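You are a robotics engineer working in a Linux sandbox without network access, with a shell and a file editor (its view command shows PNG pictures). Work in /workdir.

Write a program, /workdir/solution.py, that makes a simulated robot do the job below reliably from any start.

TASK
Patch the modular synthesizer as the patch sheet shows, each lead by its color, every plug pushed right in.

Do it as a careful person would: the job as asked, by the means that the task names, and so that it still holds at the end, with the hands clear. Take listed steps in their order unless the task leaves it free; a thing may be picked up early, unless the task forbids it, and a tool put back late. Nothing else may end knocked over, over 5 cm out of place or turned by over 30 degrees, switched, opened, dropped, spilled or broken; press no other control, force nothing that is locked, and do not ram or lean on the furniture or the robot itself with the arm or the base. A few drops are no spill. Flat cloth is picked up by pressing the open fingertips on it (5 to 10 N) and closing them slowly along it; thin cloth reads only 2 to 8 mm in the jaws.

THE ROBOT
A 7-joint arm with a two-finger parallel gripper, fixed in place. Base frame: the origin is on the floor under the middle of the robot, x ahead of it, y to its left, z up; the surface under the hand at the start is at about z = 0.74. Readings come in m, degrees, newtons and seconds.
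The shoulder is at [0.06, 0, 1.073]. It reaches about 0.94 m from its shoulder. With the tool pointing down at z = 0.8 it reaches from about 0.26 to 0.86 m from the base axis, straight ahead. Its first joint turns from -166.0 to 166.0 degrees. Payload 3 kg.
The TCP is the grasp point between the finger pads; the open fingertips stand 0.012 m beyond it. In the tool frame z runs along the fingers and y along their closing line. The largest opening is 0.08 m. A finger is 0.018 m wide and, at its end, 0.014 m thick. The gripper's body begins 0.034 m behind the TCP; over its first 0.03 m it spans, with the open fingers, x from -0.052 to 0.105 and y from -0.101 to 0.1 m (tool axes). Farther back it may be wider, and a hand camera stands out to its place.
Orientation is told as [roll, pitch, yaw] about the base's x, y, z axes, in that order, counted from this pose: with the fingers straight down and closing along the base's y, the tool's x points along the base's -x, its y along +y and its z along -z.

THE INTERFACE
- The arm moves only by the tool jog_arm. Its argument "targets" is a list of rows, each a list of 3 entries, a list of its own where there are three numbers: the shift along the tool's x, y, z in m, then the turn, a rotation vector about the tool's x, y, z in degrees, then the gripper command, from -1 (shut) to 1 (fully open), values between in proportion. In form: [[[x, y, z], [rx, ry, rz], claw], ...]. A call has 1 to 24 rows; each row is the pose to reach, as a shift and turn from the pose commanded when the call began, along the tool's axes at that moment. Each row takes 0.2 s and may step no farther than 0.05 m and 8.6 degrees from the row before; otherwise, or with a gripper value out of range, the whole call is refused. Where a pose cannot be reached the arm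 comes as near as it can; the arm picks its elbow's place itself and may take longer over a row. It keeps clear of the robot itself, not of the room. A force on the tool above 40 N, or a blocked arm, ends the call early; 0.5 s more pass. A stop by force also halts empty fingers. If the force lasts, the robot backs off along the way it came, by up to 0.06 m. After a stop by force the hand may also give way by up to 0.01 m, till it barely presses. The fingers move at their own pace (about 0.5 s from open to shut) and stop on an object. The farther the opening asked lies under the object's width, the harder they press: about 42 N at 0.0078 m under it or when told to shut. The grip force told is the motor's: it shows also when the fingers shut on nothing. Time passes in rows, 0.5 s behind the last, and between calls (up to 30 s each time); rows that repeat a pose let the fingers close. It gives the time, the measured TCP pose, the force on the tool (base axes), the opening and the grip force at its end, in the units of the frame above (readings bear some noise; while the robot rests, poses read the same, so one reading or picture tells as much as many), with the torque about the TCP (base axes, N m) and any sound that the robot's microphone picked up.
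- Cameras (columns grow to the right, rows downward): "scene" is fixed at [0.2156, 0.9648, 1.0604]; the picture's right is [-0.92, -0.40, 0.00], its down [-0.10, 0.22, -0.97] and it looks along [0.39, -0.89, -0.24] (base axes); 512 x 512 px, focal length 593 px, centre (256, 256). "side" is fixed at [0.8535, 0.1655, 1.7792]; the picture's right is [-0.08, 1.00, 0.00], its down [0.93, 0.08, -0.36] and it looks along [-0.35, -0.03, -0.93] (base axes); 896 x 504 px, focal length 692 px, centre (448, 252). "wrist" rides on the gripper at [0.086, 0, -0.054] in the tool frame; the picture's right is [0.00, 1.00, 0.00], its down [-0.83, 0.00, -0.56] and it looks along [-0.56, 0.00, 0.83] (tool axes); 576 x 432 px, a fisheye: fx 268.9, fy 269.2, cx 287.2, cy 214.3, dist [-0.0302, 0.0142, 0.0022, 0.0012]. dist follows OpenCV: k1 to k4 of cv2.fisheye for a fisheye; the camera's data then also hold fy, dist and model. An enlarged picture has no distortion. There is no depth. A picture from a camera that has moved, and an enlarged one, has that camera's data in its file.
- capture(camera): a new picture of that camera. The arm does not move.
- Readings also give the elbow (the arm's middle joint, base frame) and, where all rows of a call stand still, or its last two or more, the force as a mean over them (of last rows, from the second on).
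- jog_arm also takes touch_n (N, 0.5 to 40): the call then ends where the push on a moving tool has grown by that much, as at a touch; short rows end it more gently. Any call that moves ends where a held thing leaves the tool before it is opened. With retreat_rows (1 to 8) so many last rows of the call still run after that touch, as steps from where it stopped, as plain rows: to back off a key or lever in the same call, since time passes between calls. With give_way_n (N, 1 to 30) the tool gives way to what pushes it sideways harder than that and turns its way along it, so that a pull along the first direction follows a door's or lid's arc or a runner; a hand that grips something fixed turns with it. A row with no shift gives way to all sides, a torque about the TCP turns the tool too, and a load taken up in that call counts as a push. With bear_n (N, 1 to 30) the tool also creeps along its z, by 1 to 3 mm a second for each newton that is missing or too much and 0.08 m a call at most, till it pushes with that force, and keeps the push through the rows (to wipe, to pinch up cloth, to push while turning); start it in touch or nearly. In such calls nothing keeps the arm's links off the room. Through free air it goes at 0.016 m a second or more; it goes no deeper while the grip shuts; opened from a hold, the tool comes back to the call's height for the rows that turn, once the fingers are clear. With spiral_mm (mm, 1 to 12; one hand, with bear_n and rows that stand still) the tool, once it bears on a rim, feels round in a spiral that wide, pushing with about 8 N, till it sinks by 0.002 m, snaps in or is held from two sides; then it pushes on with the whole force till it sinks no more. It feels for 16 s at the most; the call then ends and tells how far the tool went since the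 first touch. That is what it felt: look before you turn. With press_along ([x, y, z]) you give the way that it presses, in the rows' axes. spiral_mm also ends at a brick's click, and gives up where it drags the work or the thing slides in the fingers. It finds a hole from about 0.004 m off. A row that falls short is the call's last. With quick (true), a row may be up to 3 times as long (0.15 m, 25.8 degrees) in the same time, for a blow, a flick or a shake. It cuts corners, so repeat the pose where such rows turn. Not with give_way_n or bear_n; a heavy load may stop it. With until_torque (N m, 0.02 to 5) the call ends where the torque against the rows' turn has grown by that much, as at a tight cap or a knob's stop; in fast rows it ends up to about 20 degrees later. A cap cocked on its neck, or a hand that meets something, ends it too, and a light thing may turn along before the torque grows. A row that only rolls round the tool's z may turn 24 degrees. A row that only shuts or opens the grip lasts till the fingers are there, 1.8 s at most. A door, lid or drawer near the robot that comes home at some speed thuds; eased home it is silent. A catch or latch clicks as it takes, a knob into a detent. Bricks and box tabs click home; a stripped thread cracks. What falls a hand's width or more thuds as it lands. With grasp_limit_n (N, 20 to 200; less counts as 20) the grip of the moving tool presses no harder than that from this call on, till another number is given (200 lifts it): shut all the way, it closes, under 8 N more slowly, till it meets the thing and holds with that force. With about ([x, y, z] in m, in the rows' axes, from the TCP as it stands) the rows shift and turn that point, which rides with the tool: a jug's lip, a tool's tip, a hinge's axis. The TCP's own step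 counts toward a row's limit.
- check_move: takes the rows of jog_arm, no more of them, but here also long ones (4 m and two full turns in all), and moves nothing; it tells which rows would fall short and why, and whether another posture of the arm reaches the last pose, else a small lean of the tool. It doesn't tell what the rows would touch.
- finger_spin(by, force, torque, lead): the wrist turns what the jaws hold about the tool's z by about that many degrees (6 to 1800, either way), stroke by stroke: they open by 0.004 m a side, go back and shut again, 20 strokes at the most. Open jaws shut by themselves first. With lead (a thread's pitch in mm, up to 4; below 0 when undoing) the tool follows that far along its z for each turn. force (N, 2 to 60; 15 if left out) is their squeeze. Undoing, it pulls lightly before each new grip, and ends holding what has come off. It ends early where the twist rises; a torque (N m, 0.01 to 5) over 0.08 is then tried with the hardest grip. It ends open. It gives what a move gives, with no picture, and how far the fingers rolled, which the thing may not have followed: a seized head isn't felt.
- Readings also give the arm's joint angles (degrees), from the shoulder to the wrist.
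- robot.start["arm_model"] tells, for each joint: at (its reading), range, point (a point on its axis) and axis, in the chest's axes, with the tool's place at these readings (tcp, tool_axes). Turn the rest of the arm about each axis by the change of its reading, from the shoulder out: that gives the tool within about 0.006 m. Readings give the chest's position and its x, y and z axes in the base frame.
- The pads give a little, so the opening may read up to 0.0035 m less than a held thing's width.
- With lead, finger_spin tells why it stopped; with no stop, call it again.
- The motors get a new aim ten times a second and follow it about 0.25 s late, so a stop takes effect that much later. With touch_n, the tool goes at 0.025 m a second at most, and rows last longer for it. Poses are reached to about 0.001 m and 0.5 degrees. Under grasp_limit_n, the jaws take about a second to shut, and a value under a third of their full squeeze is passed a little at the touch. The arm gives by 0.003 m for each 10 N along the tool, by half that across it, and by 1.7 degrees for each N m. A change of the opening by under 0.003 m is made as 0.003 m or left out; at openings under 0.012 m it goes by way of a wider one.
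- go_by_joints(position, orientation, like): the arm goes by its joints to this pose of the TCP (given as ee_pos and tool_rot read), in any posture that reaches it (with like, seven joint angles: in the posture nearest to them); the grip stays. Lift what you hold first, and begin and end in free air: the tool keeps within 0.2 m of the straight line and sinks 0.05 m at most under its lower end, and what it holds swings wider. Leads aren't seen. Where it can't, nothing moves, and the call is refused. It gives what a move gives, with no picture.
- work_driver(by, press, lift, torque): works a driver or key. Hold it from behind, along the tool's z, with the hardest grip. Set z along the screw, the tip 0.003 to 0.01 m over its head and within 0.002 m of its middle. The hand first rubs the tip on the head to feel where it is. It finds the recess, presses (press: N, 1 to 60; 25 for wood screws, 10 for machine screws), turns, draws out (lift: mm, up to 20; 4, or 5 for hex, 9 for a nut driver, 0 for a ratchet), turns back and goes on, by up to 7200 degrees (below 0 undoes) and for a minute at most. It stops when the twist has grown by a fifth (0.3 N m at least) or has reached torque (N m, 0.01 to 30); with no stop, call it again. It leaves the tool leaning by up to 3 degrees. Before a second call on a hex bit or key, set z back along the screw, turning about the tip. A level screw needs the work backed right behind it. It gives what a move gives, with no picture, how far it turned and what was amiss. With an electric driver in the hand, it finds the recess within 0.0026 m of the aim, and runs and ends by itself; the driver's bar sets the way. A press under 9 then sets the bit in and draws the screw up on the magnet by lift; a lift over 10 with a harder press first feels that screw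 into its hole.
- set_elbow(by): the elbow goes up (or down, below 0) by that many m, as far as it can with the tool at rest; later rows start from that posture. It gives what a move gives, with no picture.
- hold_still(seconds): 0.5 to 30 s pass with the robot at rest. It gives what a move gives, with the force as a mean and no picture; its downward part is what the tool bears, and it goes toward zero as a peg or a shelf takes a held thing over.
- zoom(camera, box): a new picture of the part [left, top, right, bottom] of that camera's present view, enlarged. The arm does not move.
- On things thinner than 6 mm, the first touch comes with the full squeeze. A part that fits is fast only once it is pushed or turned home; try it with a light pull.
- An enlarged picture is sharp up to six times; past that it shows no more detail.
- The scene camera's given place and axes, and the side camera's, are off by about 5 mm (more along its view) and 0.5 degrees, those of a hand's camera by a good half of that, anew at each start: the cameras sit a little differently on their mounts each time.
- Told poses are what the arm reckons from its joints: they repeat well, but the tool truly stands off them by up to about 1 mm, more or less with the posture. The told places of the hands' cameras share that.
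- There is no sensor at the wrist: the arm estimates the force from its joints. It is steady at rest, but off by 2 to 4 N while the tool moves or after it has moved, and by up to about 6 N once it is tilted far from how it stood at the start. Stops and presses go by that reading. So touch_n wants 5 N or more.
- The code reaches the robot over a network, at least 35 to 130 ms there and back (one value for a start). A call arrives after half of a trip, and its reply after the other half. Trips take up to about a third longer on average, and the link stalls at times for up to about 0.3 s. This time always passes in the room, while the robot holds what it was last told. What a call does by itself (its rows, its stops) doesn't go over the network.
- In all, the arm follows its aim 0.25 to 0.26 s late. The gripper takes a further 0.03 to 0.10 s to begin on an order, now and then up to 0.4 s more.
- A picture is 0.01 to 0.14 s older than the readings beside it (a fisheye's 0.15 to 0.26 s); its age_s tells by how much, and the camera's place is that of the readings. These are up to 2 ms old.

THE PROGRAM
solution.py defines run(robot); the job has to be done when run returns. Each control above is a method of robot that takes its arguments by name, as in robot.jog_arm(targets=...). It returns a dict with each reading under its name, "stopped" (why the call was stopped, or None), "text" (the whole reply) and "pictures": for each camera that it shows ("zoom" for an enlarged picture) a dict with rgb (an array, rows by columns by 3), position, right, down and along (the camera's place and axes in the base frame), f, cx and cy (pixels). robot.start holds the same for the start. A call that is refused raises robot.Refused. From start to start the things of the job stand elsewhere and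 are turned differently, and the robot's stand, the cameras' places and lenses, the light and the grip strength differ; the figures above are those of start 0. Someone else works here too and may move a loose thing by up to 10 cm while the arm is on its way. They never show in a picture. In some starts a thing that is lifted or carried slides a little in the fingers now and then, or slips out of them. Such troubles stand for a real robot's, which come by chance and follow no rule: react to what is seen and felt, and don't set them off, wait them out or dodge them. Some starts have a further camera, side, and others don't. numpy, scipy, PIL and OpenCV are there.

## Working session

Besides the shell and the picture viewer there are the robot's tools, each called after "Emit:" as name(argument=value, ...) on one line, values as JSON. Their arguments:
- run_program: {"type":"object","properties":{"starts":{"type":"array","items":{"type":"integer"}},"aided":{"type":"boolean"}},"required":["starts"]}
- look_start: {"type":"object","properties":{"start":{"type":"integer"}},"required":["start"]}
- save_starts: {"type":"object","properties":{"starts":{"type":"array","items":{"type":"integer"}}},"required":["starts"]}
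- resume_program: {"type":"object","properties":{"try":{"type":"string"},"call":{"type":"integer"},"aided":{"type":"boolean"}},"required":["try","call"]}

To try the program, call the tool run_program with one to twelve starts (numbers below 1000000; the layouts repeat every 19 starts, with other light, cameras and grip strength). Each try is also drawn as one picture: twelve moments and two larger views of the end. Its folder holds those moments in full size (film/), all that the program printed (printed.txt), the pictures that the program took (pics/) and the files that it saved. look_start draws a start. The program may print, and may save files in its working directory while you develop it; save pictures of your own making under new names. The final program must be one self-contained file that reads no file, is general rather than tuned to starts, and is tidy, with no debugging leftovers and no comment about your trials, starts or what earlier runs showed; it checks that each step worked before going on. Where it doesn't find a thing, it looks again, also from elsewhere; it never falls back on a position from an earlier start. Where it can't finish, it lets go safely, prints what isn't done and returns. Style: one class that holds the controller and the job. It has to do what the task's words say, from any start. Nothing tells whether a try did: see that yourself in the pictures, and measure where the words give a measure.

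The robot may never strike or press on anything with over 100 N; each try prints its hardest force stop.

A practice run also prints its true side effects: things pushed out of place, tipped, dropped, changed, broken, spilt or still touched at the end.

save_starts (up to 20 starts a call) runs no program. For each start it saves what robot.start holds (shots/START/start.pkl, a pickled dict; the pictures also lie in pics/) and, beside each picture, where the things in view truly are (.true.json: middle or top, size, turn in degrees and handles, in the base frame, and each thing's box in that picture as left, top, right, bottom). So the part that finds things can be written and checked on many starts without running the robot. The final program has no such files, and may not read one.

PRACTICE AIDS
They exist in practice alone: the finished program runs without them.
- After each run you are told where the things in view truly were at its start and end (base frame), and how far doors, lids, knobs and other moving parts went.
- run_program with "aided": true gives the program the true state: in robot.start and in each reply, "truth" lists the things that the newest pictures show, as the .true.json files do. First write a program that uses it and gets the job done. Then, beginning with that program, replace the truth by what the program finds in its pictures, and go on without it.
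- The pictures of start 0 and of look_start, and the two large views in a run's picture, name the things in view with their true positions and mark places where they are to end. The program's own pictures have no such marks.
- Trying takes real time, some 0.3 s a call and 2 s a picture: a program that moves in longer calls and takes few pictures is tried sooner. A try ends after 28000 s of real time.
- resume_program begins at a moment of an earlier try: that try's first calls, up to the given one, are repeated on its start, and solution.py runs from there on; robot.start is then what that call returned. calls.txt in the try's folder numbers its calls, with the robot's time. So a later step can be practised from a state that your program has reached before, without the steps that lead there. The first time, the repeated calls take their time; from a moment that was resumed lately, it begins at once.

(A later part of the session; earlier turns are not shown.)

```bash
cd /workdir; grep -n -v '^   \[' runs/044_start109/log.txt | grep -v -e fit_panel -e sight_ -e plan_ | cut -c1-220 | awk -F: '$1>900 && $1<1720'
```

```text
912:fit_either_way (3, '[-163, 225, -36] hd-0 tl14', 0.99, '') 
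919:fit_either_way (3, '[-124, 38, -34] hd61 tl19', 1.0, '') 
920:fit_either_way (3, '[-123, 29, -46] hd4 tl-51', 0.53, '') 
921:fit_either_way (3, '[-122, 42, -33] hd-1 tl-48', 0.57, '') 
922:fit_either_way (3, '[-124, 38, -34] hd61 tl19', 1.0, '') 
923:fit_either_way (3, '[-124, 38, -34] hd61 tl19', 1.0, '') 
924:find_plugs ('purple', ['[-163, 225, -36] hd-0 tl14 cr0.00 ', '[-124, 38, -34] hd61 tl19 cr0.00 ']) 
925:caught_at ([-0.076, 0.126, -0.041], [0.065, 0.201], 0.205) 
935:reach_down (True, 0.023) 
938:take ('purple', [-8, -19, 61], '[-124, 37, -35] hd61 tl20', '') cpu5
952:begin_lead ========== cpu8
967:fit_either_way (3, '[-154, 303, -35] hd2 tl19', 1.0, '') 
968:find_plugs ('purple', ['[-154, 303, -35] hd2 tl19 cr-0.21 ']) 
969:caught_at None 
977:reach_down (True, 0.023) 
980:take ('purple', [0, -19, 2], '[-154, 304, -35] hd2 tl19', '') 
987:begin_lead ========== cpu3
1000:fit_either_way (3, '[-156, 379, -39] hd3 tl5', 1.0, '') 
1001:find_plugs ('purple', ['[-156, 379, -39] hd3 tl5 cr-0.21 ']) 
1002:caught_at None 
1010:reach_down (True, 0.023) 
1014:take ('purple', [0, -5, 3], '[-157, 377, -41] hd9 tl0', '') 
1021:begin_lead ========== cpu3
1034:fit_either_way (3, '[-149, 462, -40] hd0 tl0', 1.0, '') 
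1035:find_plugs ('purple', ['[-149, 462, -40] hd0 tl0 cr-0.21 ']) 
1036:caught_at None 
1046:reach_down (True, 0.023) 
1050:take ('purple', [0, 0, 0], '[-150, 459, -41] hd5 tl0', '') 
1057:begin_lead ========== cpu7
1070:fit_either_way (3, '[-120, 410, -40] hd-18 tl0', 0.99, '') 
1071:find_plugs ('purple', ['[-120, 410, -40] hd-18 tl0 cr-0.17 ']) 
1072:caught_at None 
1080:reach_down (True, 0.023) 
1084:take ('purple', [0, 0, -18], '[-117, 409, -41] hd-17 tl0', '') 
1091:begin_lead ========== cpu3
1104:fit_either_way (3, '[-125, 467, -40] hd-6 tl0', 1.0, '') 
1105:find_plugs ('purple', ['[-125, 467, -40] hd-6 tl0 cr-0.21 ']) 
1106:caught_at None 
1116:reach_down (True, 0.023) 
1120:take ('purple', [0, 0, -6], '[-122, 466, -41] hd-3 tl0', '') 
1127:begin_lead ========== cpu7
1140:fit_either_way (3, '[-115, 410, -40] hd-17 tl1', 0.83, '') 
1141:fit_either_way (3, '[-115, 410, -40] hd-17 tl1', 0.82, '') 
1142:fit_either_way (3, '[-117, 408, -36] hd-28 tl20', 0.58, '') 
1143:fit_either_way (3, '[-115, 410, -40] hd-17 tl1', 0.83, '') 
1144:fit_either_way (3, '[-115, 410, -40] hd-17 tl1', 0.82, '') 
1145:find_plugs ('purple', ['[-115, 410, -40] hd-17 tl1 cr-0.02 ']) 
1146:caught_at None 
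1153:reach_down (True, 0.023) 
1156:take ('purple', [0, 44, -17], '[-115, 410, -41] hd-17 tl0', '') 
1172:begin_lead TROUBLE the arm could not follow the way
1193:caught_at None 
1194:cable_piece [-193, 418, -41] hd1 tl0 
1200:reach_down (True, 0.023) 
1202:take (None, [0, 0, 1], '[-193, 418, -41] hd1 tl0', '') 
1214:stir  
1227:fit_either_way (3, '[-102, 459, -40] hd-4 tl1', 0.92, '') 
1228:find_plugs ('purple', ['[-102, 459, -40] hd-4 tl1 cr-0.04 ']) 
1229:caught_at None 
1236:reach_down (True, 0.023) 
1239:take ('purple', [0, 44, -4], '[-102, 459, -41] hd-4 tl0', '') 
1256:begin_lead TROUBLE the arm could not follow the way
1289:fit_either_way (3, '[-105, 469, -38] hd-28 tl7', 0.71, '') 
1290:fit_either_way (3, '[-100, 469, -33] hd8 tl85', 0.37, '') 
1291:fit_either_way (3, '[-104, 470, -35] hd-26 tl16', 0.62, '') 
1292:fit_either_way (3, '[-105, 469, -38] hd-28 tl7', 0.71, '') 
1293:fit_either_way (3, '[-105, 469, -38] hd-28 tl7', 0.71, '') 
1299:fit_either_way (3, '[-151, 413, -40] hd-148 tl0', 1.0, '') 
1300:find_plugs ('purple', ['[-105, 469, -38] hd-28 tl7 cr0.00 ', '[-151, 413, -40] hd-148 tl0 cr0.00 ']) 
1301:caught_at None 
1311:reach_down (True, 0.023) 
1314:take ('purple', [0, 38, -28], '[-105, 469, -38] hd-28 tl7', '') 
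1338:feel_for (True, [0, -45, 0]) 
1343:push True 
1344:plug_in (np.True_, True) 
1348:begin_lead ========== cpu4
1352:unfold True 
1427:fit_either_way (3, '[182, 252, -23] hd-95 tl12', 0.6, '') 
1428:fit_either_way (3, '[180, 248, -20] hd-178 tl60', 0.54, '') 
1429:fit_either_way (3, '[183, 252, -25] hd-81 tl-10', 0.61, '') 
1430:fit_either_way (3, '[182, 252, -23] hd-95 tl12', 0.61, '') 
1431:fit_either_way (3, '[182, 252, -23] hd-95 tl12', 0.59, '') 
1432:fit_either_way (3, '[183, 263, -26] hd24 tl-59', 0.5, '') 
1433:fit_either_way (3, '[183, 252, -25] hd-81 tl-10', 0.61, '') 
1434:fit_either_way (3, '[182, 252, -23] hd-95 tl12', 0.61, '') 
1435:fit_either_way (3, '[180, 261, -21] hd-172 tl59', 0.51, '') 
1436:fit_either_way (3, '[185, 249, -30] hd34 tl-58', 0.44, '') 
1460:fit_either_way (2, '[-40, -18, 9] hd-3 tl-85', 0.57, '') 
1471:fit_either_way (3, '[183, 255, -26] hd-139 tl59', 0.58, '') 
1472:fit_either_way (3, '[178, 248, -16] hd165 tl64', 0.66, '') 
1473:fit_either_way (3, '[183, 258, -26] hd-167 tl64', 0.64, '') 
1474:fit_either_way (3, '[188, 253, -36] hd56 tl-49', 0.72, '') 
1475:fit_either_way (3, '[178, 258, -16] hd-134 tl58', 0.6, '') 
1476:find_plugs ('purple', ['[188, 253, -36] hd56 tl-49 cr0.00 ']) cpu9
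1497:cable_piece None 
1506:cable_in_air ['[168, 246, -7] hd-118 tl28 L0.34'] 
1508:stir TROUBLE no way was found to take its cable
1509:finish_lead TROUBLE no way was found to take its cable
1516:cable_piece None 
1525:cable_in_air ['[167, 246, -8] hd-114 tl23 L0.34'] 
1527:stir TROUBLE no way was found to take its cable
1533:put_case_back  
1540:stands_in (('blue', 'FILTER OUT'), 0.29) 
1543:stands_in (('blue', 'AMPLIFIER IN'), -0.08) 
1546:stands_in (('red', 'FILTER IN'), -0.35) 
1552:stands_in (('red', 'OSCILLATOR RAMP'), 0.08) 
1555:stands_in (('yellow', 'OSCILLATOR PITCH'), 0.06) 
1558:stands_in (('yellow', 'SEQUENCER PITCH'), 0.35) 
1565:stands_in (('green', 'ENVELOPE GATE'), 0.16) 
1570:stands_in (('green', 'SEQUENCER GATE'), 0.38) 
1575:stands_in (('purple', 'ENVELOPE OUT'), 0.29) 
1593:fit_either_way (3, '[179, 248, -16] hd150 tl66', 0.52, '') 
1594:fit_either_way (3, '[179, 262, -17] hd-151 tl68', 0.54, '') 
1595:fit_either_way (3, '[181, 257, -22] hd104 tl24', 0.57, '') 
1596:fit_either_way (3, '[184, 263, -30] hd-13 tl-70', 0.49, '') 
1597:fit_either_way (3, '[185, 247, -31] hd17 tl-69', 0.49, '') 
1598:fit_either_way (3, '[179, 248, -16] hd150 tl66', 0.52, '') 
1599:fit_either_way (3, '[182, 257, -23] hd102 tl19', 0.59, '') 
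1600:fit_either_way (3, '[180, 262, -20] hd169 tl70', 0.42, '') 
1601:fit_either_way (3, '[184, 263, -30] hd-13 tl-70', 0.49, '') 
1602:fit_either_way (3, '[179, 248, -16] hd150 tl66', 0.52, '') 
1661:fit_either_way (3, '[182, 252, -24] hd-95 tl12', 0.62, '') 
1662:fit_either_way (3, '[181, 248, -21] hd-171 tl60', 0.51, '') 
1663:fit_either_way (3, '[182, 258, -24] hd99 tl12', 0.62, '') 
1664:fit_either_way (3, '[182, 252, -24] hd-95 tl12', 0.61, '') 
1665:fit_either_way (3, '[182, 252, -24] hd-95 tl12', 0.62, '') 
1666:fit_either_way (3, '[182, 247, -23] hd-165 tl60', 0.51, '') 
1667:fit_either_way (3, '[182, 258, -24] hd99 tl12', 0.62, '') 
1668:fit_either_way (3, '[182, 252, -24] hd-95 tl12', 0.62, '') 
1669:fit_either_way (3, '[183, 263, -27] hd24 tl-59', 0.52, '') 
1670:fit_either_way (3, '[183, 247, -25] hd-150 tl54', 0.47, '') 
1694:fit_either_way (2, '[-42, -18, 27] hd176 tl82', 0.55, '') 
1705:fit_either_way (3, '[183, 254, -25] hd-139 tl60', 0.61, '') 
1706:fit_either_way (3, '[177, 251, -13] hd134 tl54', 0.64, '') 
1707:fit_either_way (3, '[183, 259, -25] hd-170 tl65', 0.62, '') 
1708:fit_either_way (3, '[181, 259, -22] hd61 tl-50', 0.64, '') 
1709:fit_either_way (3, '[188, 253, -35] hd56 tl-49', 0.71, '') 
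1710:find_plugs ('purple', ['[188, 253, -35] hd56 tl-49 cr0.00 ']) cpu14
```

```bash
cd /workdir; python3 wp.py 044_start100 644 650 775 826; python3 wp.py 044_start109 1349 1353 1360; sed -n 600,668p runs/044_start100/log.txt | cut -c1-200
```

```text
runs/044_start100/pics/662_wrist.png
runs/044_start100/pics/665_wrist.png
runs/044_start100/pics/812_wrist.png
runs/044_start100/pics/863_wrist.png
runs/044_start109/pics/1298_wrist.png
runs/044_start109/pics/1298_wrist.png
runs/044_start109/pics/1298_wrist.png
   [562] zoom
   [563] jog t802.9 p[-0.0931, 0.625, 0.7793] r[-0.4, 44.7, 61.0] F[1.4, 0.1, 0.4] op0.0227 q[68, 81, 56, 57, -27, 96, 50] 
   [564] jog t805.8 p[-0.0936, 0.6245, 0.7551] r[0.5, 44.4, 61.6] F[0.5, -0.1, 0.7] op0.0227 q[69, 83, 55, 56, -27, 94, 49] 
reach_down (True, 0.023) 
   [565] zoom
   [566] jog t807.4 p[-0.0936, 0.6245, 0.7552] r[0.4, 44.4, 61.6] F[0.6, 0.0, 0.8] op0.0104 q[69, 83, 55, 56, -27, 94, 49] 
take ('green', [0, 44, 4], '[-33, 424, -41] hd4 tl0', '') 
   [567] jog t808.6 p[-0.0935, 0.6248, 0.7955] r[0.5, 44.4, 61.6] F[1.6, 0.0, -0.3] op0.0104 q[66, 80, 58, 59, -27, 96, 51] 
   [568] jog t813.1 p[-0.095, 0.6242, 0.8919] r[-0.2, 44.7, 60.8] F[0.2, -0.5, -0.5] op0.0104 q[64, 72, 60, 62, -22, 101, 55] 
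   [569] jog t817.6 p[-0.0952, 0.6241, 0.9873] r[0.1, 44.2, 61.5] F[0.7, 0.7, -0.6] op0.0104 q[65, 66, 64, 58, -19, 109, 57] 
   [570] jog t822.1 p[-0.0945, 0.6255, 1.0836] r[-0.2, 44.6, 60.8] F[1.6, 1.0, -1.8] op0.0104 q[72, 63, 63, 40, -16, 123, 60] 
   [571] go_ t823.0 p[-0.0945, 0.6255, 1.0835] r[-0.2, 44.6, 60.8] F[1.6, 1.0, -1.7] op0.0104 q[72, 63, 63, 40, -16, 122, 60] 
   [572] go_ t825.0 p[-0.0827, 0.5423, 1.0833] r[-0.2, 44.6, 59.5] F[1.6, 0.0, -0.2] op0.0104 q[44, 55, 80, 84, -14, 105, 67] 
   [573] go_ t826.5 p[-0.0704, 0.4599, 1.0841] r[0.4, 44.7, 58.9] F[0.8, -0.8, -0.2] op0.0104 q[24, 50, 90, 107, -10, 96, 67] 
   [574] go_ t827.9 p[-0.0582, 0.3771, 1.0845] r[0.3, 45.0, 57.1] F[-0.9, 0.6, -1.1] op0.0104 q[6, 52, 103, 125, -9, 92, 71] 
   [575] go_ t829.3 p[0.0088, 0.3365, 1.0842] r[0.3, 45.1, 57.2] F[0.0, 0.0, 0.5] op0.0104 q[-7, 59, 108, 131, -13, 98, 70] 
   [576] go_ t830.5 p[0.0764, 0.2959, 1.0842] r[0.4, 45.0, 57.2] F[1.1, 0.4, 1.0] op0.0104 q[-20, 63, 112, 135, -16, 105, 66] 
   [577] go_ t832.0 p[0.0975, 0.3477, 1.0076] r[0.4, 15.1, 57.3] F[0.8, -0.2, 0.1] op0.0104 q[-24, 64, 112, 146, -44, 86, 66] 
   [578] go_ t833.9 p[0.1179, 0.3988, 0.9313] r[0.1, -15.1, 56.9] F[-0.3, -1.3, 0.3] op0.0104 q[-24, 60, 102, 156, -83, 64, 80] 
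   [579] go_ t836.0 p[0.1402, 0.4501, 0.8539] r[0.0, -44.9, 56.9] F[-1.6, -0.8, 1.1] op0.0104 q[-11, 66, 79, 156, -138, 69, 107] 
   [581] zoom
sight_hole ('SEQUENCER GATE', [-0.0, -0.2, -0.0]) 
   [582] zoom
sight_tip True 
   [583] jog t839.4 p[0.1385, 0.4497, 0.8224] r[0.0, -44.8, 56.9] F[-2.4, -0.6, 2.2] op0.0104 q[-8, 67, 73, 155, -143, 69, 109] 
   [584] jog t840.6 p[0.1387, 0.4496, 0.8216] r[0.0, -44.8, 56.9] F[-2.3, -0.3, 2.1] op0.0104 q[-7, 67, 73, 155, -144, 69, 109] 
   [585] jog t842.5 p[0.1386, 0.4498, 0.8181] r[0.2, -45.0, 56.9] F[-2.1, -0.1, 2.6] op0.0104 q[-7, 67, 72, 154, -144, 69, 110] stopped in row 6: the force on the tool changed by as much a
   [586] jog t843.3 p[0.1389, 0.4498, 0.8241] r[0.2, -45.0, 56.9] F[-2.0, 0.1, 0.8] op0.0104 q[-8, 66, 74, 155, -144, 69, 109] 
   [587] jog t844.6 p[0.1398, 0.4506, 0.8224] r[0.2, -45.0, 56.9] F[-2.2, -0.3, 1.4] op0.0104 q[-8, 67, 73, 155, -144, 69, 109] 
   [588] jog t845.8 p[0.1401, 0.4517, 0.8213] r[-0.7, -44.7, 57.6] F[-2.1, 0.3, 1.9] op0.0104 q[-7, 66, 73, 154, -143, 69, 109] 
   [589] jog t849.1 p[0.1405, 0.4511, 0.8123] r[-0.1, -45.2, 56.5] F[0.9, -0.8, 6.0] op0.0104 q[-6, 67, 71, 154, -145, 70, 111] 
feel_for (True, [0, -45, -1]) 
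   [590] jog t851.9 p[0.1402, 0.4507, 0.8092] r[-0.1, -45.7, 56.5] F[2.6, -1.5, 21.0] op0.0104 q[-6, 67, 71, 154, -146, 70, 111] 
   [591] jog t853.7 p[0.1399, 0.4507, 0.8082] r[0.0, -45.9, 56.6] F[1.6, -1.5, 28.6] op0.0104 q[-6, 67, 70, 154, -147, 70, 112] 
   [592] jog t854.8 p[0.1397, 0.4503, 0.8051] r[0.0, -45.5, 56.5] F[2.8, -3.1, 20.1] op0.0104 q[-5, 67, 70, 154, -147, 70, 112]  heard: snap
rock True 
   [593] jog t856.6 p[0.1398, 0.45, 0.8041] r[0.2, -46.0, 56.5] F[2.2, 0.2, 28.7] op0.0104 q[-5, 67, 70, 154, -148, 70, 112] 
   [594] jog t857.9 p[0.1399, 0.45, 0.8043] r[0.3, -45.4, 56.4] F[0.2, 1.7, 10.7] op0.0104 q[-5, 67, 70, 154, -147, 70, 112] 
push True 
plug_in (np.True_, True) 
   [595] jog t859.7 p[0.14, 0.4499, 0.8048] r[0.5, -45.5, 56.2] F[-1.2, 0.0, 1.6] op0.0227 q[-6, 67, 70, 154, -147, 70, 112] 
   [596] jog t861.2 p[0.1244, 0.4259, 0.8293] r[0.2, -45.0, 56.4] F[-1.2, 0.2, 1.6] op0.0227 q[-10, 65, 75, 160, -143, 71, 112] 
   [597] jog t862.4 p[0.1229, 0.4226, 0.917] r[0.2, -44.8, 56.5] F[-2.4, -0.3, 0.6] op0.0227 q[-20, 65, 94, 163, -127, 71, 103] 
begin_lead ========== 
   [598] jog t864.0 p[0.1225, 0.4236, 0.9164] r[0.2, -44.9, 56.5] F[-2.5, -0.6, 0.7] op0.0799 q[-20, 65, 94, 163, -127, 71, 103] 
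   [599] go_ t866.5 p[0.1766, 0.2988, 0.9191] r[-27.5, 5.6, 70.5] F[-1.6, 0.8, -0.7] op0.0799 q[-36, 38, 115, 159, -62, 75, 54] 
   [600] go_ t868.9 p[0.2312, 0.2736, 0.9199] r[-25.5, 26.7, 56.6] F[-0.1, 0.5, -0.3] op0.0799 q[4, -14, 66, 150, -9, 66, 9] 
   [601] go_ t870.4 p[0.2517, 0.3773, 0.9922] r[-0.1, 8.4, 56.8] F[0.2, 0.1, -0.8] op0.0799 q[22, -14, 40, 142, 11, 58, -3] 
   [603] capture
   [604] go_ t873.5 p[0.0769, 0.3523, 0.9679] r[0.0, 14.1, 57.0] F[0.0, -0.2, -0.7] op0.0799 q[52, -21, 33, 152, 20, 61, 13] 
   [606] capture
   [607] zoom
   [608] go_ t877.3 p[0.0262, 0.4379, 1.0093] r[31.8, -18.6, 74.2] F[-0.9, -0.1, 1.0] op0.0799 q[82, -21, 10, 156, 62, 33, -39] 
   [609] go_ t879.3 p[0.0604, 0.4106, 0.9741] r[21.6, -36.6, 77.5] F[-0.8, 0.3, 1.7] op0.0799 q[109, -20, -11, 160, 103, 6, -89] 
   [610] go_ t881.3 p[0.0539, 0.2438, 0.8971] r[-0.2, -11.5, 97.1] F[-1.2, 0.4, 0.2] op0.0799 q[146, -19, -41, 164, 143, -24, -139] 
   [612] zoom
   [613] go_ t885.2 p[0.0381, 0.3631, 0.9573] r[25.7, -27.9, 63.5] F[0.1, -0.1, 1.5] op0.0799 q[113, -24, -7, 166, 106, 0, -70] 
   [614] go_ t887.4 p[-0.0146, 0.3826, 0.9828] r[34.2, -7.7, 47.6] F[0.2, -0.9, 1.5] op0.0799 q[88, -28, 19, 166, 75, 20, -11] 
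   [615] go_by_joints REFUSED it found no way there; nothing moved [[0.0, 0.31, 0.91], [0.15, 2.89, 16.9], [60.0, -31.87, 47.91, 168.26, 40.57, 42.24, 53.69]]
   [615] jog t888.8 p[-0.0162, 0.4417, 1.043] r[34.1, -7.7, 47.7] F[-0.3, -2.4, 1.4] op0.0799 q[80, -26, 21, 156, 59, 27, 2] 
unfold True 
   [616] go_ t891.0 p[0.0528, 0.4964, 1.0279] r[-0.2, 0.4, 62.9] F[-0.6, -0.9, 0.0] op0.0799 q[89, -6, 2, 132, 0, 54, 28] 
   [617] go_by_joints REFUSED it found no way there; nothing moved [[0.0, 0.31, 0.91], [0.15, 2.89, 16.9], [60.0, -31.87, 47.91, 168.26, 40.57, 42.24, 53.69]]
unfold False 
   [617] go_ t892.3 p[0.0961, 0.4952, 1.0284] r[-0.1, 0.5, 45.0] F[-0.5, -0.1, 0.4] op0.0799 q[85, -6, 0, 132, 0, 54, 41] 
   [618] go_by_joints REFUSED it found no way there; nothing moved [[0.0, 0.31, 0.91], [0.15, 2.89, 16.9], [60.0, -31.87, 47.91, 168.26, 40.57, 42.24, 53.69]]
unfold False 
   [618] go_ t894.9 p[0.0411, 0.3199, 0.9182] r[0.3, 17.1, 17.0] F[-0.1, 0.1, 1.1] op0.0799 q[38, -31, 53, 162, 50, 57, 33] 
   [620] zoom
```

View /workdir/runs/044_start100/pics/665_wrist.png

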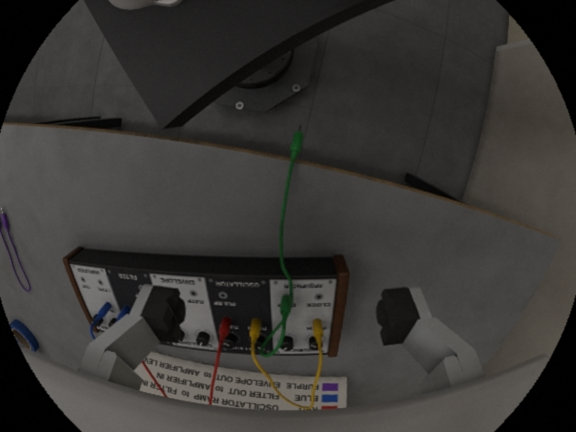

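View /workdir/runs/044_start109/pics/1298_wrist.png

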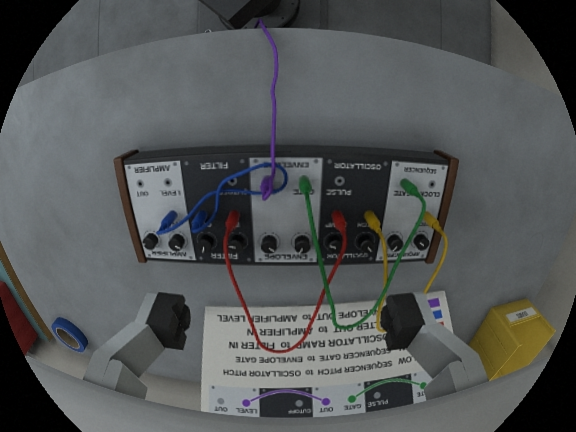

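```bash
cd /workdir; sed -n 1101,1135p runs/044_start100/log.txt | cut -c1-230; echo; sed -n 1156,1185p runs/044_start109/log.txt | cut -c1-230; echo; sed -n 1239,1262p runs/044_start109/log.txt | cut -c1-230; echo;  sed -n 1314,1332p runs/044_start109/log.txt | cut -c1-230
```

```text
take ('purple', [0, 44, -3], '[-113, -442, -41] hd-3 tl0', '') 
   [1104] jog t1567.5 p[0.5894, 0.0878, 0.7952] r[0.2, 44.1, 54.5] F[1.7, -0.3, 0.6] op0.0104 q[-34, 81, 74, 93, -80, 118, 2] 
   [1105] jog t1572.0 p[0.5894, 0.0888, 0.8908] r[-0.1, 44.2, 53.4] F[2.0, 0.3, 0.4] op0.0104 q[-36, 74, 80, 94, -73, 124, 2] 
   [1106] go_ t1572.9 p[0.5893, 0.0887, 0.8907] r[-0.1, 44.3, 53.9] F[2.2, 0.3, 0.0] op0.0104 q[-36, 75, 81, 94, -74, 125, 2] 
   [1107] jog t1577.4 p[0.5904, 0.0886, 0.9878] r[0.2, 43.7, 54.2] F[1.9, 0.5, 0.5] op0.0104 q[-37, 68, 88, 91, -69, 131, -1] 
   [1108] go_ t1578.2 p[0.5902, 0.0889, 0.9869] r[-0.2, 44.2, 53.9] F[1.7, 0.3, 1.1] op0.0104 q[-36, 69, 88, 91, -70, 132, 0] 
   [1109] jog t1582.9 p[0.5906, 0.0884, 1.0842] r[0.5, 44.2, 54.0] F[1.5, 0.2, -0.9] op0.0104 q[-34, 64, 93, 83, -67, 140, -4] 
   [1110] go_ t1584.3 p[0.4839, 0.0916, 1.0835] r[0.3, 44.2, 55.5] F[1.2, 0.0, 0.7] op0.0104 q[-48, 66, 104, 107, -55, 139, 11] 
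   [1111] go_ t1585.7 p[0.3782, 0.095, 1.0836] r[0.5, 44.4, 57.4] F[1.9, 0.5, -0.6] op0.0104 q[-57, 68, 112, 125, -43, 136, 23] 
   [1112] go_ t1586.9 p[0.2855, 0.1469, 1.0843] r[0.2, 44.8, 57.4] F[2.0, -0.3, 0.5] op0.0104 q[-54, 65, 115, 134, -30, 128, 36] 
   [1113] go_ t1588.0 p[0.1931, 0.1984, 1.0844] r[0.2, 44.7, 57.4] F[2.0, -0.4, 0.4] op0.0104 q[-48, 61, 118, 140, -20, 118, 46] 
   [1114] go_ t1589.4 p[0.2183, 0.2541, 1.0079] r[2.3, 14.8, 61.5] F[0.1, -0.4, -0.1] op0.0104 q[-52, 70, 117, 152, -46, 94, 42] 
   [1115] go_by_joints REFUSED it found no way there; nothing moved [[0.24, 0.31, 0.93], [2.4, -15.26, 64.36], [-56.64, 77.99, 100.11, 164.02, -86.43, 68.68, 45.2]]
   [1115] jog t1591.9 p[0.2443, 0.3112, 0.931] r[2.5, -15.4, 64.1] F[0.0, -0.2, 0.5] op0.0104 q[-70, 40, 114, 166, -63, 32, 35] 
   [1116] go_by_joints REFUSED it found no way there; nothing moved [[0.27, 0.37, 0.85], [0.3, -45.22, 68.49], [-52.42, 85.34, 69.15, 159.63, -146.08, 47.36, 58.04]]
   [1116] jog t1594.6 p[0.2604, 0.3468, 0.8827] r[1.6, -34.1, 66.4] F[-1.4, -0.8, 0.1] op0.0104 q[-83, -7, 132, 170, -31, -32, 15] 
begin_lead TROUBLE the arm could not follow the way
   [1117] go_ t1598.5 p[0.2448, 0.311, 0.9311] r[2.2, -15.4, 64.2] F[-0.1, -0.3, 0.4] op0.0104 q[-70, 41, 113, 166, -64, 33, 36] 
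   [1118] go_ t1600.8 p[0.2186, 0.2538, 1.008] r[2.3, 14.6, 61.5] F[0.7, 1.0, 0.1] op0.0104 q[-53, 69, 118, 152, -45, 93, 41] 
   [1119] go_ t1602.4 p[0.1932, 0.1984, 1.0845] r[0.3, 44.7, 57.7] F[2.4, 0.5, -0.4] op0.0104 q[-48, 60, 119, 140, -20, 118, 45] 
   [1120] go_ t1603.7 p[0.2857, 0.1468, 1.0844] r[0.4, 44.6, 57.7] F[-0.1, 0.4, 0.4] op0.0104 q[-55, 64, 116, 134, -30, 128, 35] 
   [1121] go_ t1605.0 p[0.3785, 0.0952, 1.0836] r[0.7, 44.3, 57.5] F[0.4, 0.6, -0.1] op0.0104 q[-58, 65, 112, 125, -43, 134, 21] 
   [1122] go_ t1606.3 p[0.4839, 0.0915, 1.084] r[0.3, 43.9, 55.7] F[0.0, 0.3, 0.7] op0.0104 q[-49, 62, 102, 107, -53, 136, 9] 
   [1123] go_ t1607.8 p[0.5907, 0.0885, 1.0846] r[0.5, 44.3, 54.1] F[0.9, 1.2, 0.6] op0.0104 q[-34, 59, 89, 83, -63, 137, -6] 
   [1124] go_ t1608.9 p[0.5902, 0.0882, 0.9868] r[-0.2, 44.3, 54.0] F[1.8, -0.6, 1.0] op0.0104 q[-36, 64, 84, 92, -66, 128, -2] 
   [1125] go_ t1609.9 p[0.5898, 0.0891, 0.8909] r[-0.2, 44.3, 54.0] F[0.5, 0.2, 0.3] op0.0104 q[-35, 70, 77, 94, -70, 121, 0] 
   [1126] go_ t1611.1 p[0.59, 0.0882, 0.7955] r[0.5, 44.1, 54.7] F[1.9, 0.2, 1.0] op0.0104 q[-33, 76, 70, 93, -75, 114, 1] 
   [1127] jog t1612.0 p[0.5895, 0.0872, 0.7727] r[-0.1, 43.9, 54.3] F[1.6, 1.1, 0.3] op0.0104 q[-32, 77, 68, 93, -76, 112, 1] 
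   [1128] jog t1613.8 p[0.5901, 0.0876, 0.7558] r[0.5, 44.2, 54.7] F[1.8, 0.8, 0.6] op0.0104 q[-31, 79, 67, 91, -78, 111, 1] 
   [1129] jog t1615.3 p[0.5899, 0.0875, 0.7558] r[0.5, 44.2, 54.7] F[1.8, 0.8, 0.6] op0.0227 q[-31, 79, 67, 92, -78, 111, 1] 
   [1130] jog t1616.5 p[0.5899, 0.0873, 0.8205] r[0.5, 44.1, 54.7] F[0.8, 0.0, -0.6] op0.0227 q[-34, 74, 72, 94, -74, 115, 1] 
   [1131] jog t1617.8 p[0.5899, 0.0874, 0.8201] r[0.5, 44.2, 54.7] F[0.9, 0.1, -0.5] op0.0227 q[-34, 74, 72, 94, -74, 115, 1] 
   [1132] jog t1618.8 p[0.5898, 0.0879, 0.8795] r[0.2, 44.3, 54.6] F[1.2, 0.3, -0.2] op0.0227 q[-35, 70, 76, 95, -70, 119, 0] 
   [1133] jog t1620.4 p[0.5899, 0.0879, 0.8794] r[0.2, 44.4, 54.5] F[1.2, 0.1, -0.2] op0.0799 q[-35, 70, 76, 94, -70, 119, 0] 
   [1134] go_ t1621.7 p[0.5897, 0.0871, 0.9991] r[0.2, 44.3, 54.6] F[1.2, 0.9, 0.6] op0.0799 q[-36, 58, 80, 92, -61, 125, -5] 

take ('purple', [0, 44, -17], '[-115, 410, -41] hd-17 tl0', '') 
   [1035] jog t1497.9 p[-0.0999, 0.6261, 0.7951] r[0.0, 44.5, 28.5] F[1.6, -3.0, 1.1] op0.0113 q[60, 63, 45, 88, 0, 62, 64] 
   [1036] jog t1502.4 p[-0.1012, 0.6263, 0.8929] r[-0.2, 43.7, 28.5] F[2.1, 0.1, 1.3] op0.0113 q[56, 54, 50, 90, 2, 67, 68] 
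   [1037] jog t1506.9 p[-0.0991, 0.6267, 0.9882] r[-0.1, 43.9, 28.2] F[2.0, 0.8, 2.2] op0.0113 q[53, 46, 54, 89, 6, 75, 71] 
   [1038] jog t1511.4 p[-0.1004, 0.6269, 1.0849] r[-0.2, 43.9, 28.2] F[1.9, -0.3, -0.2] op0.0113 q[52, 42, 58, 82, 8, 84, 76] 
   [1039] go_ t1512.7 p[-0.0843, 0.536, 1.0846] r[-0.4, 44.6, 36.9] F[2.6, 0.5, 1.4] op0.0113 q[36, 31, 68, 101, 12, 85, 66] 
   [1040] go_ t1514.2 p[-0.0676, 0.446, 1.0846] r[0.1, 44.9, 45.3] F[2.2, -0.5, 3.7] op0.0113 q[12, 22, 87, 117, 15, 88, 55] 
   [1041] go_ t1515.8 p[-0.0026, 0.3833, 1.0855] r[-0.1, 44.8, 45.6] F[2.5, -0.9, 1.6] op0.0113 q[-14, 32, 108, 128, 7, 90, 56] 
   [1042] go_ t1517.1 p[0.0631, 0.3203, 1.0851] r[0.2, 44.8, 45.8] F[2.0, 0.1, 2.3] op0.0113 q[-32, 42, 116, 136, -1, 95, 56] 
   [1043] go_ t1518.3 p[0.1287, 0.257, 1.0851] r[0.0, 45.0, 45.3] F[2.0, -0.1, 2.6] op0.0113 q[-46, 51, 120, 140, -8, 103, 54] 
   [1044] go_ t1519.4 p[0.1944, 0.1944, 1.0845] r[0.0, 44.6, 45.6] F[1.9, 0.3, 2.0] op0.0113 q[-56, 58, 120, 141, -16, 113, 49] 
   [1045] go_ t1520.9 p[0.2403, 0.2269, 1.0088] r[2.4, 14.7, 49.7] F[-0.5, -0.9, 2.3] op0.0113 q[-64, 67, 120, 154, -42, 90, 43] 
   [1046] go_by_joints REFUSED it found no way there; nothing moved [[0.29, 0.26, 0.93], [2.26, -15.34, 52.71], [-71.95, 74.43, 102.17, 167.23, -84.28, 64.9, 45.32]]
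   [1046] jog t1523.3 p[0.2864, 0.258, 0.9311] r[2.3, -15.1, 52.8] F[-3.5, -0.8, 0.2] op0.0109 q[-90, 38, 122, 170, -58, 30, 32] 
   [1047] go_by_joints REFUSED it found no way there; nothing moved [[0.33, 0.29, 0.86], [0.11, -45.32, 56.87], [-70.2, 82.68, 67.7, 162.71, -146.8, 43.89, 56.34]]
   [1047] jog t1525.4 p[0.3067, 0.2717, 0.9019] r[1.7, -27.7, 54.3] F[-3.5, 0.8, -1.4] op0.0109 q[-132, 8, 164, 174, -42, -15, 20] 
begin_lead TROUBLE the arm could not follow the way
   [1048] go_ t1527.7 p[0.287, 0.2577, 0.9309] r[2.4, -15.0, 52.9] F[-0.3, 0.6, 0.6] op0.0109 q[-89, 40, 120, 170, -60, 31, 33] 
   [1049] go_ t1529.9 p[0.2403, 0.2271, 1.0092] r[2.5, 14.9, 49.8] F[0.8, 0.0, 0.2] op0.0109 q[-64, 66, 120, 154, -41, 90, 43] 
   [1050] go_ t1531.3 p[0.1941, 0.1943, 1.0852] r[0.4, 44.7, 46.0] F[2.3, -0.2, 2.1] op0.0109 q[-57, 58, 120, 141, -15, 113, 48] 
   [1051] go_ t1532.4 p[0.1286, 0.2571, 1.085] r[0.2, 45.0, 45.6] F[3.5, -1.7, 3.0] op0.0109 q[-46, 50, 120, 140, -8, 103, 53] 
   [1052] go_ t1533.7 p[0.0629, 0.3208, 1.0848] r[0.3, 44.9, 45.9] F[5.2, -2.4, 1.1] op0.0109 q[-32, 42, 116, 136, -1, 95, 56] 
   [1053] go_ t1534.9 p[-0.003, 0.3831, 1.0854] r[-0.2, 44.8, 45.6] F[2.8, -2.3, 1.9] op0.0109 q[-14, 32, 108, 128, 7, 90, 56] 
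   [1054] go_ t1536.5 p[-0.0682, 0.4463, 1.0843] r[0.2, 44.9, 45.5] F[3.4, -1.3, 1.7] op0.0109 q[13, 21, 87, 116, 16, 88, 54] 
   [1055] go_ t1538.0 p[-0.0838, 0.5366, 1.0848] r[-0.6, 44.6, 36.7] F[1.7, -2.1, 2.7] op0.0109 q[36, 32, 69, 101, 11, 85, 66] 
   [1056] go_ t1539.3 p[-0.1014, 0.627, 1.0853] r[-0.3, 43.7, 27.9] F[2.0, -1.4, 2.6] op0.0109 q[52, 42, 58, 82, 8, 84, 76] 
   [1057] go_ t1540.3 p[-0.0998, 0.6269, 0.9888] r[0.0, 44.0, 28.2] F[2.5, -1.1, 2.1] op0.0109 q[53, 46, 54, 89, 6, 75, 71] 
   [1058] go_ t1541.3 p[-0.1011, 0.6263, 0.8924] r[0.0, 43.8, 28.8] F[1.2, -0.9, 4.7] op0.0109 q[57, 53, 49, 90, 3, 67, 67] 
   [1059] go_ t1542.4 p[-0.1, 0.6259, 0.7956] r[-0.1, 44.4, 28.4] F[2.5, -1.2, 4.2] op0.0109 q[60, 62, 44, 88, 1, 62, 63] 
   [1060] jog t1543.2 p[-0.0997, 0.6261, 0.7731] r[-0.1, 44.5, 28.4] F[1.8, 0.6, 3.5] op0.0109 q[61, 65, 43, 86, 1, 61, 62] 

take ('purple', [0, 44, -4], '[-102, 459, -41] hd-4 tl0', '') 
   [1110] jog t1621.8 p[-0.1266, 0.671, 0.7959] r[0.3, 44.4, 41.8] F[3.4, -1.0, 1.6] op0.0105 q[72, 77, 47, 55, -10, 84, 60] 
   [1111] jog t1627.0 p[-0.1253, 0.6709, 0.8916] r[0.1, 43.9, 41.7] F[1.8, -2.3, 1.6] op0.0105 q[69, 69, 51, 60, -8, 88, 65] 
   [1112] jog t1631.5 p[-0.1263, 0.6702, 0.9892] r[0.3, 44.3, 41.8] F[2.1, -1.1, 1.2] op0.0105 q[69, 62, 53, 56, -5, 96, 68] 
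   [1113] jog t1636.0 p[-0.1264, 0.6712, 1.0842] r[-0.3, 44.4, 41.4] F[-0.1, -2.1, 0.5] op0.0105 q[76, 62, 53, 38, -3, 110, 72] 
   [1114] go_ t1637.9 p[-0.1064, 0.5956, 1.085] r[0.1, 44.3, 43.0] F[3.9, -0.6, 2.7] op0.0105 q[53, 45, 62, 80, 2, 94, 69] 
   [1115] go_ t1639.4 p[-0.0876, 0.5205, 1.0845] r[0.4, 44.5, 44.5] F[2.0, -1.0, 2.0] op0.0105 q[36, 32, 69, 101, 10, 89, 62] 
   [1116] go_ t1640.8 p[-0.0681, 0.4455, 1.085] r[0.4, 44.8, 45.6] F[1.7, 0.3, 2.3] op0.0105 q[12, 22, 88, 117, 15, 88, 55] 
   [1117] go_ t1642.4 p[-0.0026, 0.383, 1.0854] r[0.3, 44.8, 45.6] F[1.4, 0.0, 1.9] op0.0105 q[-14, 32, 108, 128, 6, 89, 57] 
   [1118] go_ t1643.9 p[0.0627, 0.3202, 1.0846] r[0.2, 44.5, 45.7] F[2.5, 0.1, 1.5] op0.0105 q[-32, 42, 116, 136, -1, 95, 56] 
   [1119] go_ t1645.1 p[0.1291, 0.2578, 1.0851] r[0.0, 44.7, 45.4] F[2.4, -0.3, 1.8] op0.0105 q[-45, 51, 120, 140, -8, 103, 54] 
   [1120] go_ t1646.2 p[0.1939, 0.195, 1.0849] r[0.0, 44.7, 45.4] F[2.0, 0.7, 1.8] op0.0105 q[-56, 58, 120, 141, -16, 113, 49] 
   [1121] go_ t1647.7 p[0.24, 0.227, 1.0078] r[2.0, 14.7, 49.4] F[0.2, -1.9, 2.3] op0.0105 q[-64, 67, 120, 154, -42, 90, 44] 
   [1122] go_by_joints REFUSED it found no way there; nothing moved [[0.29, 0.26, 0.93], [2.26, -15.34, 52.71], [-71.95, 74.43, 102.17, 167.23, -84.28, 64.9, 45.32]]
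   [1122] jog t1650.0 p[0.2864, 0.2583, 0.9321] r[2.6, -15.5, 52.9] F[-1.9, 0.3, 2.9] op0.0105 q[-90, 38, 122, 170, -58, 29, 32] 
   [1123] go_by_joints REFUSED it found no way there; nothing moved [[0.33, 0.29, 0.86], [0.11, -45.32, 56.87], [-70.2, 82.68, 67.7, 162.71, -146.8, 43.89, 56.34]]
   [1123] jog t1652.1 p[0.3074, 0.2724, 0.9] r[2.1, -27.7, 54.2] F[-3.3, -0.7, 0.2] op0.0105 q[-132, 8, 163, 174, -43, -15, 21] 
begin_lead TROUBLE the arm could not follow the way
   [1124] go_ t1654.3 p[0.2861, 0.2579, 0.9316] r[2.8, -15.6, 52.6] F[-1.3, -0.5, 0.8] op0.0105 q[-89, 40, 120, 170, -60, 30, 33] 
   [1125] go_ t1656.5 p[0.2399, 0.2272, 1.0078] r[2.1, 14.8, 49.3] F[0.8, -0.2, -0.4] op0.0105 q[-64, 66, 120, 155, -42, 89, 43] 
   [1126] go_ t1658.1 p[0.1938, 0.1954, 1.0846] r[-0.1, 45.0, 45.2] F[2.9, -1.5, -0.5] op0.0105 q[-57, 57, 120, 141, -15, 113, 49] 
   [1127] go_ t1659.4 p[0.1293, 0.2582, 1.0849] r[-0.1, 44.9, 45.2] F[2.3, -1.4, 3.6] op0.0105 q[-46, 50, 120, 140, -8, 103, 54] 
   [1128] go_ t1660.8 p[0.0624, 0.3204, 1.0846] r[0.3, 44.7, 45.6] F[3.0, -0.9, 2.2] op0.0105 q[-32, 42, 116, 136, -1, 94, 56] 
   [1129] go_ t1662.0 p[-0.0025, 0.3837, 1.0859] r[0.3, 44.8, 45.5] F[2.8, -0.6, 1.9] op0.0105 q[-15, 32, 108, 128, 7, 89, 57] 

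take ('purple', [0, 38, -28], '[-105, 469, -38] hd-28 tl7', '') 
   [1178] jog t1726.0 p[-0.1351, 0.6755, 0.7985] r[0.2, 37.9, 17.7] F[2.2, -1.4, 2.0] op0.0105 q[55, 78, 62, 81, -30, 57, 91] 
   [1179] jog t1730.4 p[-0.1359, 0.6745, 0.8947] r[0.2, 37.9, 17.7] F[0.6, -0.4, 0.3] op0.0105 q[52, 71, 68, 84, -27, 62, 94] 
   [1180] go_ t1731.4 p[-0.1357, 0.6746, 0.8942] r[0.1, 37.9, 17.6] F[0.4, -0.2, 2.3] op0.0105 q[50, 76, 72, 83, -34, 65, 98] 
   [1181] jog t1735.8 p[-0.136, 0.6749, 0.9891] r[0.1, 37.9, 17.1] F[0.6, -0.1, 0.5] op0.0105 q[49, 69, 77, 82, -30, 71, 101] 
   [1182] jog t1740.2 p[-0.1364, 0.6751, 1.0851] r[-0.2, 37.8, 17.3] F[0.3, -0.1, 1.2] op0.0105 q[51, 63, 81, 75, -25, 80, 103] 
   [1183] go_ t1741.5 p[-0.1129, 0.5986, 1.085] r[-0.5, 40.3, 26.3] F[2.7, 0.9, 1.7] op0.0105 q[38, 64, 89, 92, -25, 82, 99] 
   [1184] go_ t1742.7 p[-0.0899, 0.5224, 1.0847] r[-0.7, 42.5, 35.3] F[0.4, -0.8, 2.6] op0.0105 q[26, 67, 96, 105, -24, 86, 94] 
   [1185] go_ t1743.8 p[-0.0683, 0.4452, 1.0848] r[0.1, 44.7, 45.6] F[1.7, 0.8, 3.0] op0.0105 q[17, 70, 101, 116, -22, 90, 90] 
   [1186] go_ t1745.2 p[0.0057, 0.3731, 1.0849] r[0.3, 45.0, 45.7] F[2.2, 0.3, 2.7] op0.0105 q[-1, 74, 107, 128, -22, 95, 88] 
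   [1187] go_ t1746.5 p[0.0779, 0.3004, 1.085] r[0.4, 44.9, 45.8] F[1.0, -0.3, 2.0] op0.0105 q[-19, 78, 112, 137, -21, 104, 84] 
   [1188] go_ t1747.7 p[0.151, 0.2275, 1.0847] r[0.4, 44.9, 45.8] F[2.6, 0.1, 2.1] op0.0105 q[-35, 83, 115, 140, -22, 115, 78] 
   [1189] go_ t1749.3 p[0.184, 0.2756, 1.0087] r[0.0, 14.8, 45.3] F[-0.3, -1.6, 1.7] op0.0105 q[-40, 84, 115, 151, -51, 101, 71] 
   [1190] go_by_joints REFUSED it found no way there; nothing moved [[0.22, 0.32, 0.93], [0.08, -15.28, 45.47], [-44.73, 89.0, 101.3, 163.95, -93.58, 87.9, 74.02]]
   [1190] jog t1751.8 p[0.2162, 0.3243, 0.9318] r[0.0, -15.4, 45.7] F[-2.3, -1.0, 1.2] op0.0105 q[-62, 41, 116, 165, -70, 42, 68] 
   [1191] go_by_joints REFUSED it found no way there; nothing moved [[0.25, 0.37, 0.86], [0.09, -45.27, 45.43], [-41.54, 82.01, 74.89, 164.98, -149.12, 73.48, 90.1]]
   [1191] jog t1753.9 p[0.2495, 0.3717, 0.8544] r[0.2, -45.2, 45.2] F[-3.6, -0.3, -0.8] op0.0105 q[-32, 45, 82, 161, -140, 52, 119] 
   [1193] zoom
sight_hole ('ENVELOPE OUT', [-0.4, 0.7, -0.2]) 
```

```bash
cd /workdir; cat t49.py | head -40; grep -h REFUSED runs/04*/log.txt | wc -l; for r in runs/04*; do n=$(grep -c REFUSED $r/log.txt); [ $n -gt 0 ] && echo -n "$(basename $r):$n "; done; echo; cat runs/04*/printed.txt | sort | uniq -c | sort -rn
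```

```text
import pickle, numpy as np, cv2
ok, bad = pickle.load(open('ref.pkl', 'rb'))
A = np.array([n for _, n in ok], float); B = np.array([b[1] for b in bad], float); B0 = np.array([b[0] for b in bad], float)
def canon(q):
    q = q.copy(); f = q[:, 1] < 0
    q[f, 1] *= -1; q[f, 2] = (q[f, 2] + 360) % 360 - 180; q[f, 0] = (q[f, 0] + 360) % 360 - 180
    return q
A, B, B0 = map(canon, (A, B, B0))
im = np.full((760, 1500, 3), 255, np.uint8)
def draw(k, oy):
    X = lambda q: (int(750 + q[k] * 4), int(oy + 360 - (q[3] - 135) * 9))
    for q in A[A[:, 3] > 136]: cv2.circle(im, X(q + np.random.uniform(-.5, .5, 7)), 1, (0, 150, 0), -1)
    for q, q0 in zip(B, B0):
        if q[3] > 136: cv2.circle(im, X(q), 4, (0, 0, 255) if q[3] > q0[3] + 1.5 else (255, 0, 0), 1)
    for y in (140, 150, 160, 170): cv2.putText(im, str(y), (0, int(oy + 360 - (y - 135) * 9)), 0, .5, (0, 0, 0))
    for x in range(-150, 151, 50): cv2.putText(im, f'q{k+1}={x}', (730 + x * 4, oy + 372), 0, .5, (0, 0, 0))
draw(4, 0); draw(2, 380)
cv2.imwrite('view/m.png', im)
157
040_start65:3 040_start67:2 040_start69:1 040_start70:1 040_start71:11 040_start73:16 040_start75:5 042_start65:7 042_start84:4 042_start89:2 043_start77:3 043_start79:2 043_start80:1 043_start81:10 043_start82:1 043_start86:1 043_start90:4 043_start92:7 043_start94:1 044_start100:16 044_start109:13 044_start119:10 044_start128:15 044_start81:10 044_start90:11 
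     38 All leads are patched.
      6 purple lead: the arm could not follow the way
      6 purple lead: no way was found to take its cable
      5 purple lead: the plug was no longer where it had been
      4 blue lead: the fingers did not get the cheek of the case
      3 yellow lead: the lead did not come along
      3 green lead: the plug did not find its jack
      3 green lead: no loose plug was found
      3 blue lead: the lead did not come along
      2 yellow lead: the fingers did not get the cheek of the case
      2 red lead: the corner of the case was out of reach
      2 green lead: the plug was no longer where it had been
      2 green lead: no way was found to take its cable
      2 blue lead: there was no clear way for the arm
      2 blue lead: the fingers did not get it
      2 blue lead: no way was found to take its cable
      1 yellow lead: the plug did not find its jack
      1 yellow lead: no way was found to take its cable
      1 red lead: the fingers did not get it
      1 purple lead: the plug did not find its jack
      1 green lead: the fingers did not get it
      1 blue lead: the corner of the case was out of reach
      1 (1, 0.03, -0.02) [[-25.0, -32.0], [12.0, -31.0]]
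      1 (1, 0.03, -0.02) [[-24.0, -29.0], [8.0, -27.0]]
      1 (1, 0.03, -0.02) [[-23.0, -33.0], [6.0, -32.0]]
      1 (1, 0, 0.05) [[52.0, 4.0], [-0.0, 8.0]]
      1 (1, 0, 0.05) [[51.0, 1.0], [0.0, 4.0]]
      1 (1, 0, 0.05) [[51.0, -3.0], [5.0, -0.0]]
      1 (1, 0, -0.03) [[-35.0, -3.0], [-5.0, -2.0]]
      1 (1, 0, -0.03) [[-35.0, -2.0], [-4.0, -1.0]]
      1 (1, 0, -0.03) [[-33.0, -3.0], [-4.0, -2.0]]
      1 (-1, 0.03, -0.02) [[8.0, 28.0], [-25.0, 30.0]]
      1 (-1, 0.03, -0.02) [[7.0, 28.0], [-18.0, 29.0]]
      1 (-1, 0.03, -0.02) [[4.0, 30.0], [-26.0, 31.0]]
      1 (-1, 0, 0.05) [[-4.0, -7.0], [49.0, -3.0]]
      1 (-1, 0, 0.05) [[-1.0, -9.0], [53.0, -6.0]]
      1 (-1, 0, 0.05) [[-0.0, -7.0], [50.0, -4.0]]
      1 (-1, 0, -0.04) [[-7.0, -3.0], [-44.0, -1.0]]
      1 (-1, 0, -0.04) [[-5.0, -1.0], [-42.0, 1.0]]
      1 (-1, 0, -0.04) [[-1.0, -2.0], [-42.0, 0.0]]
```

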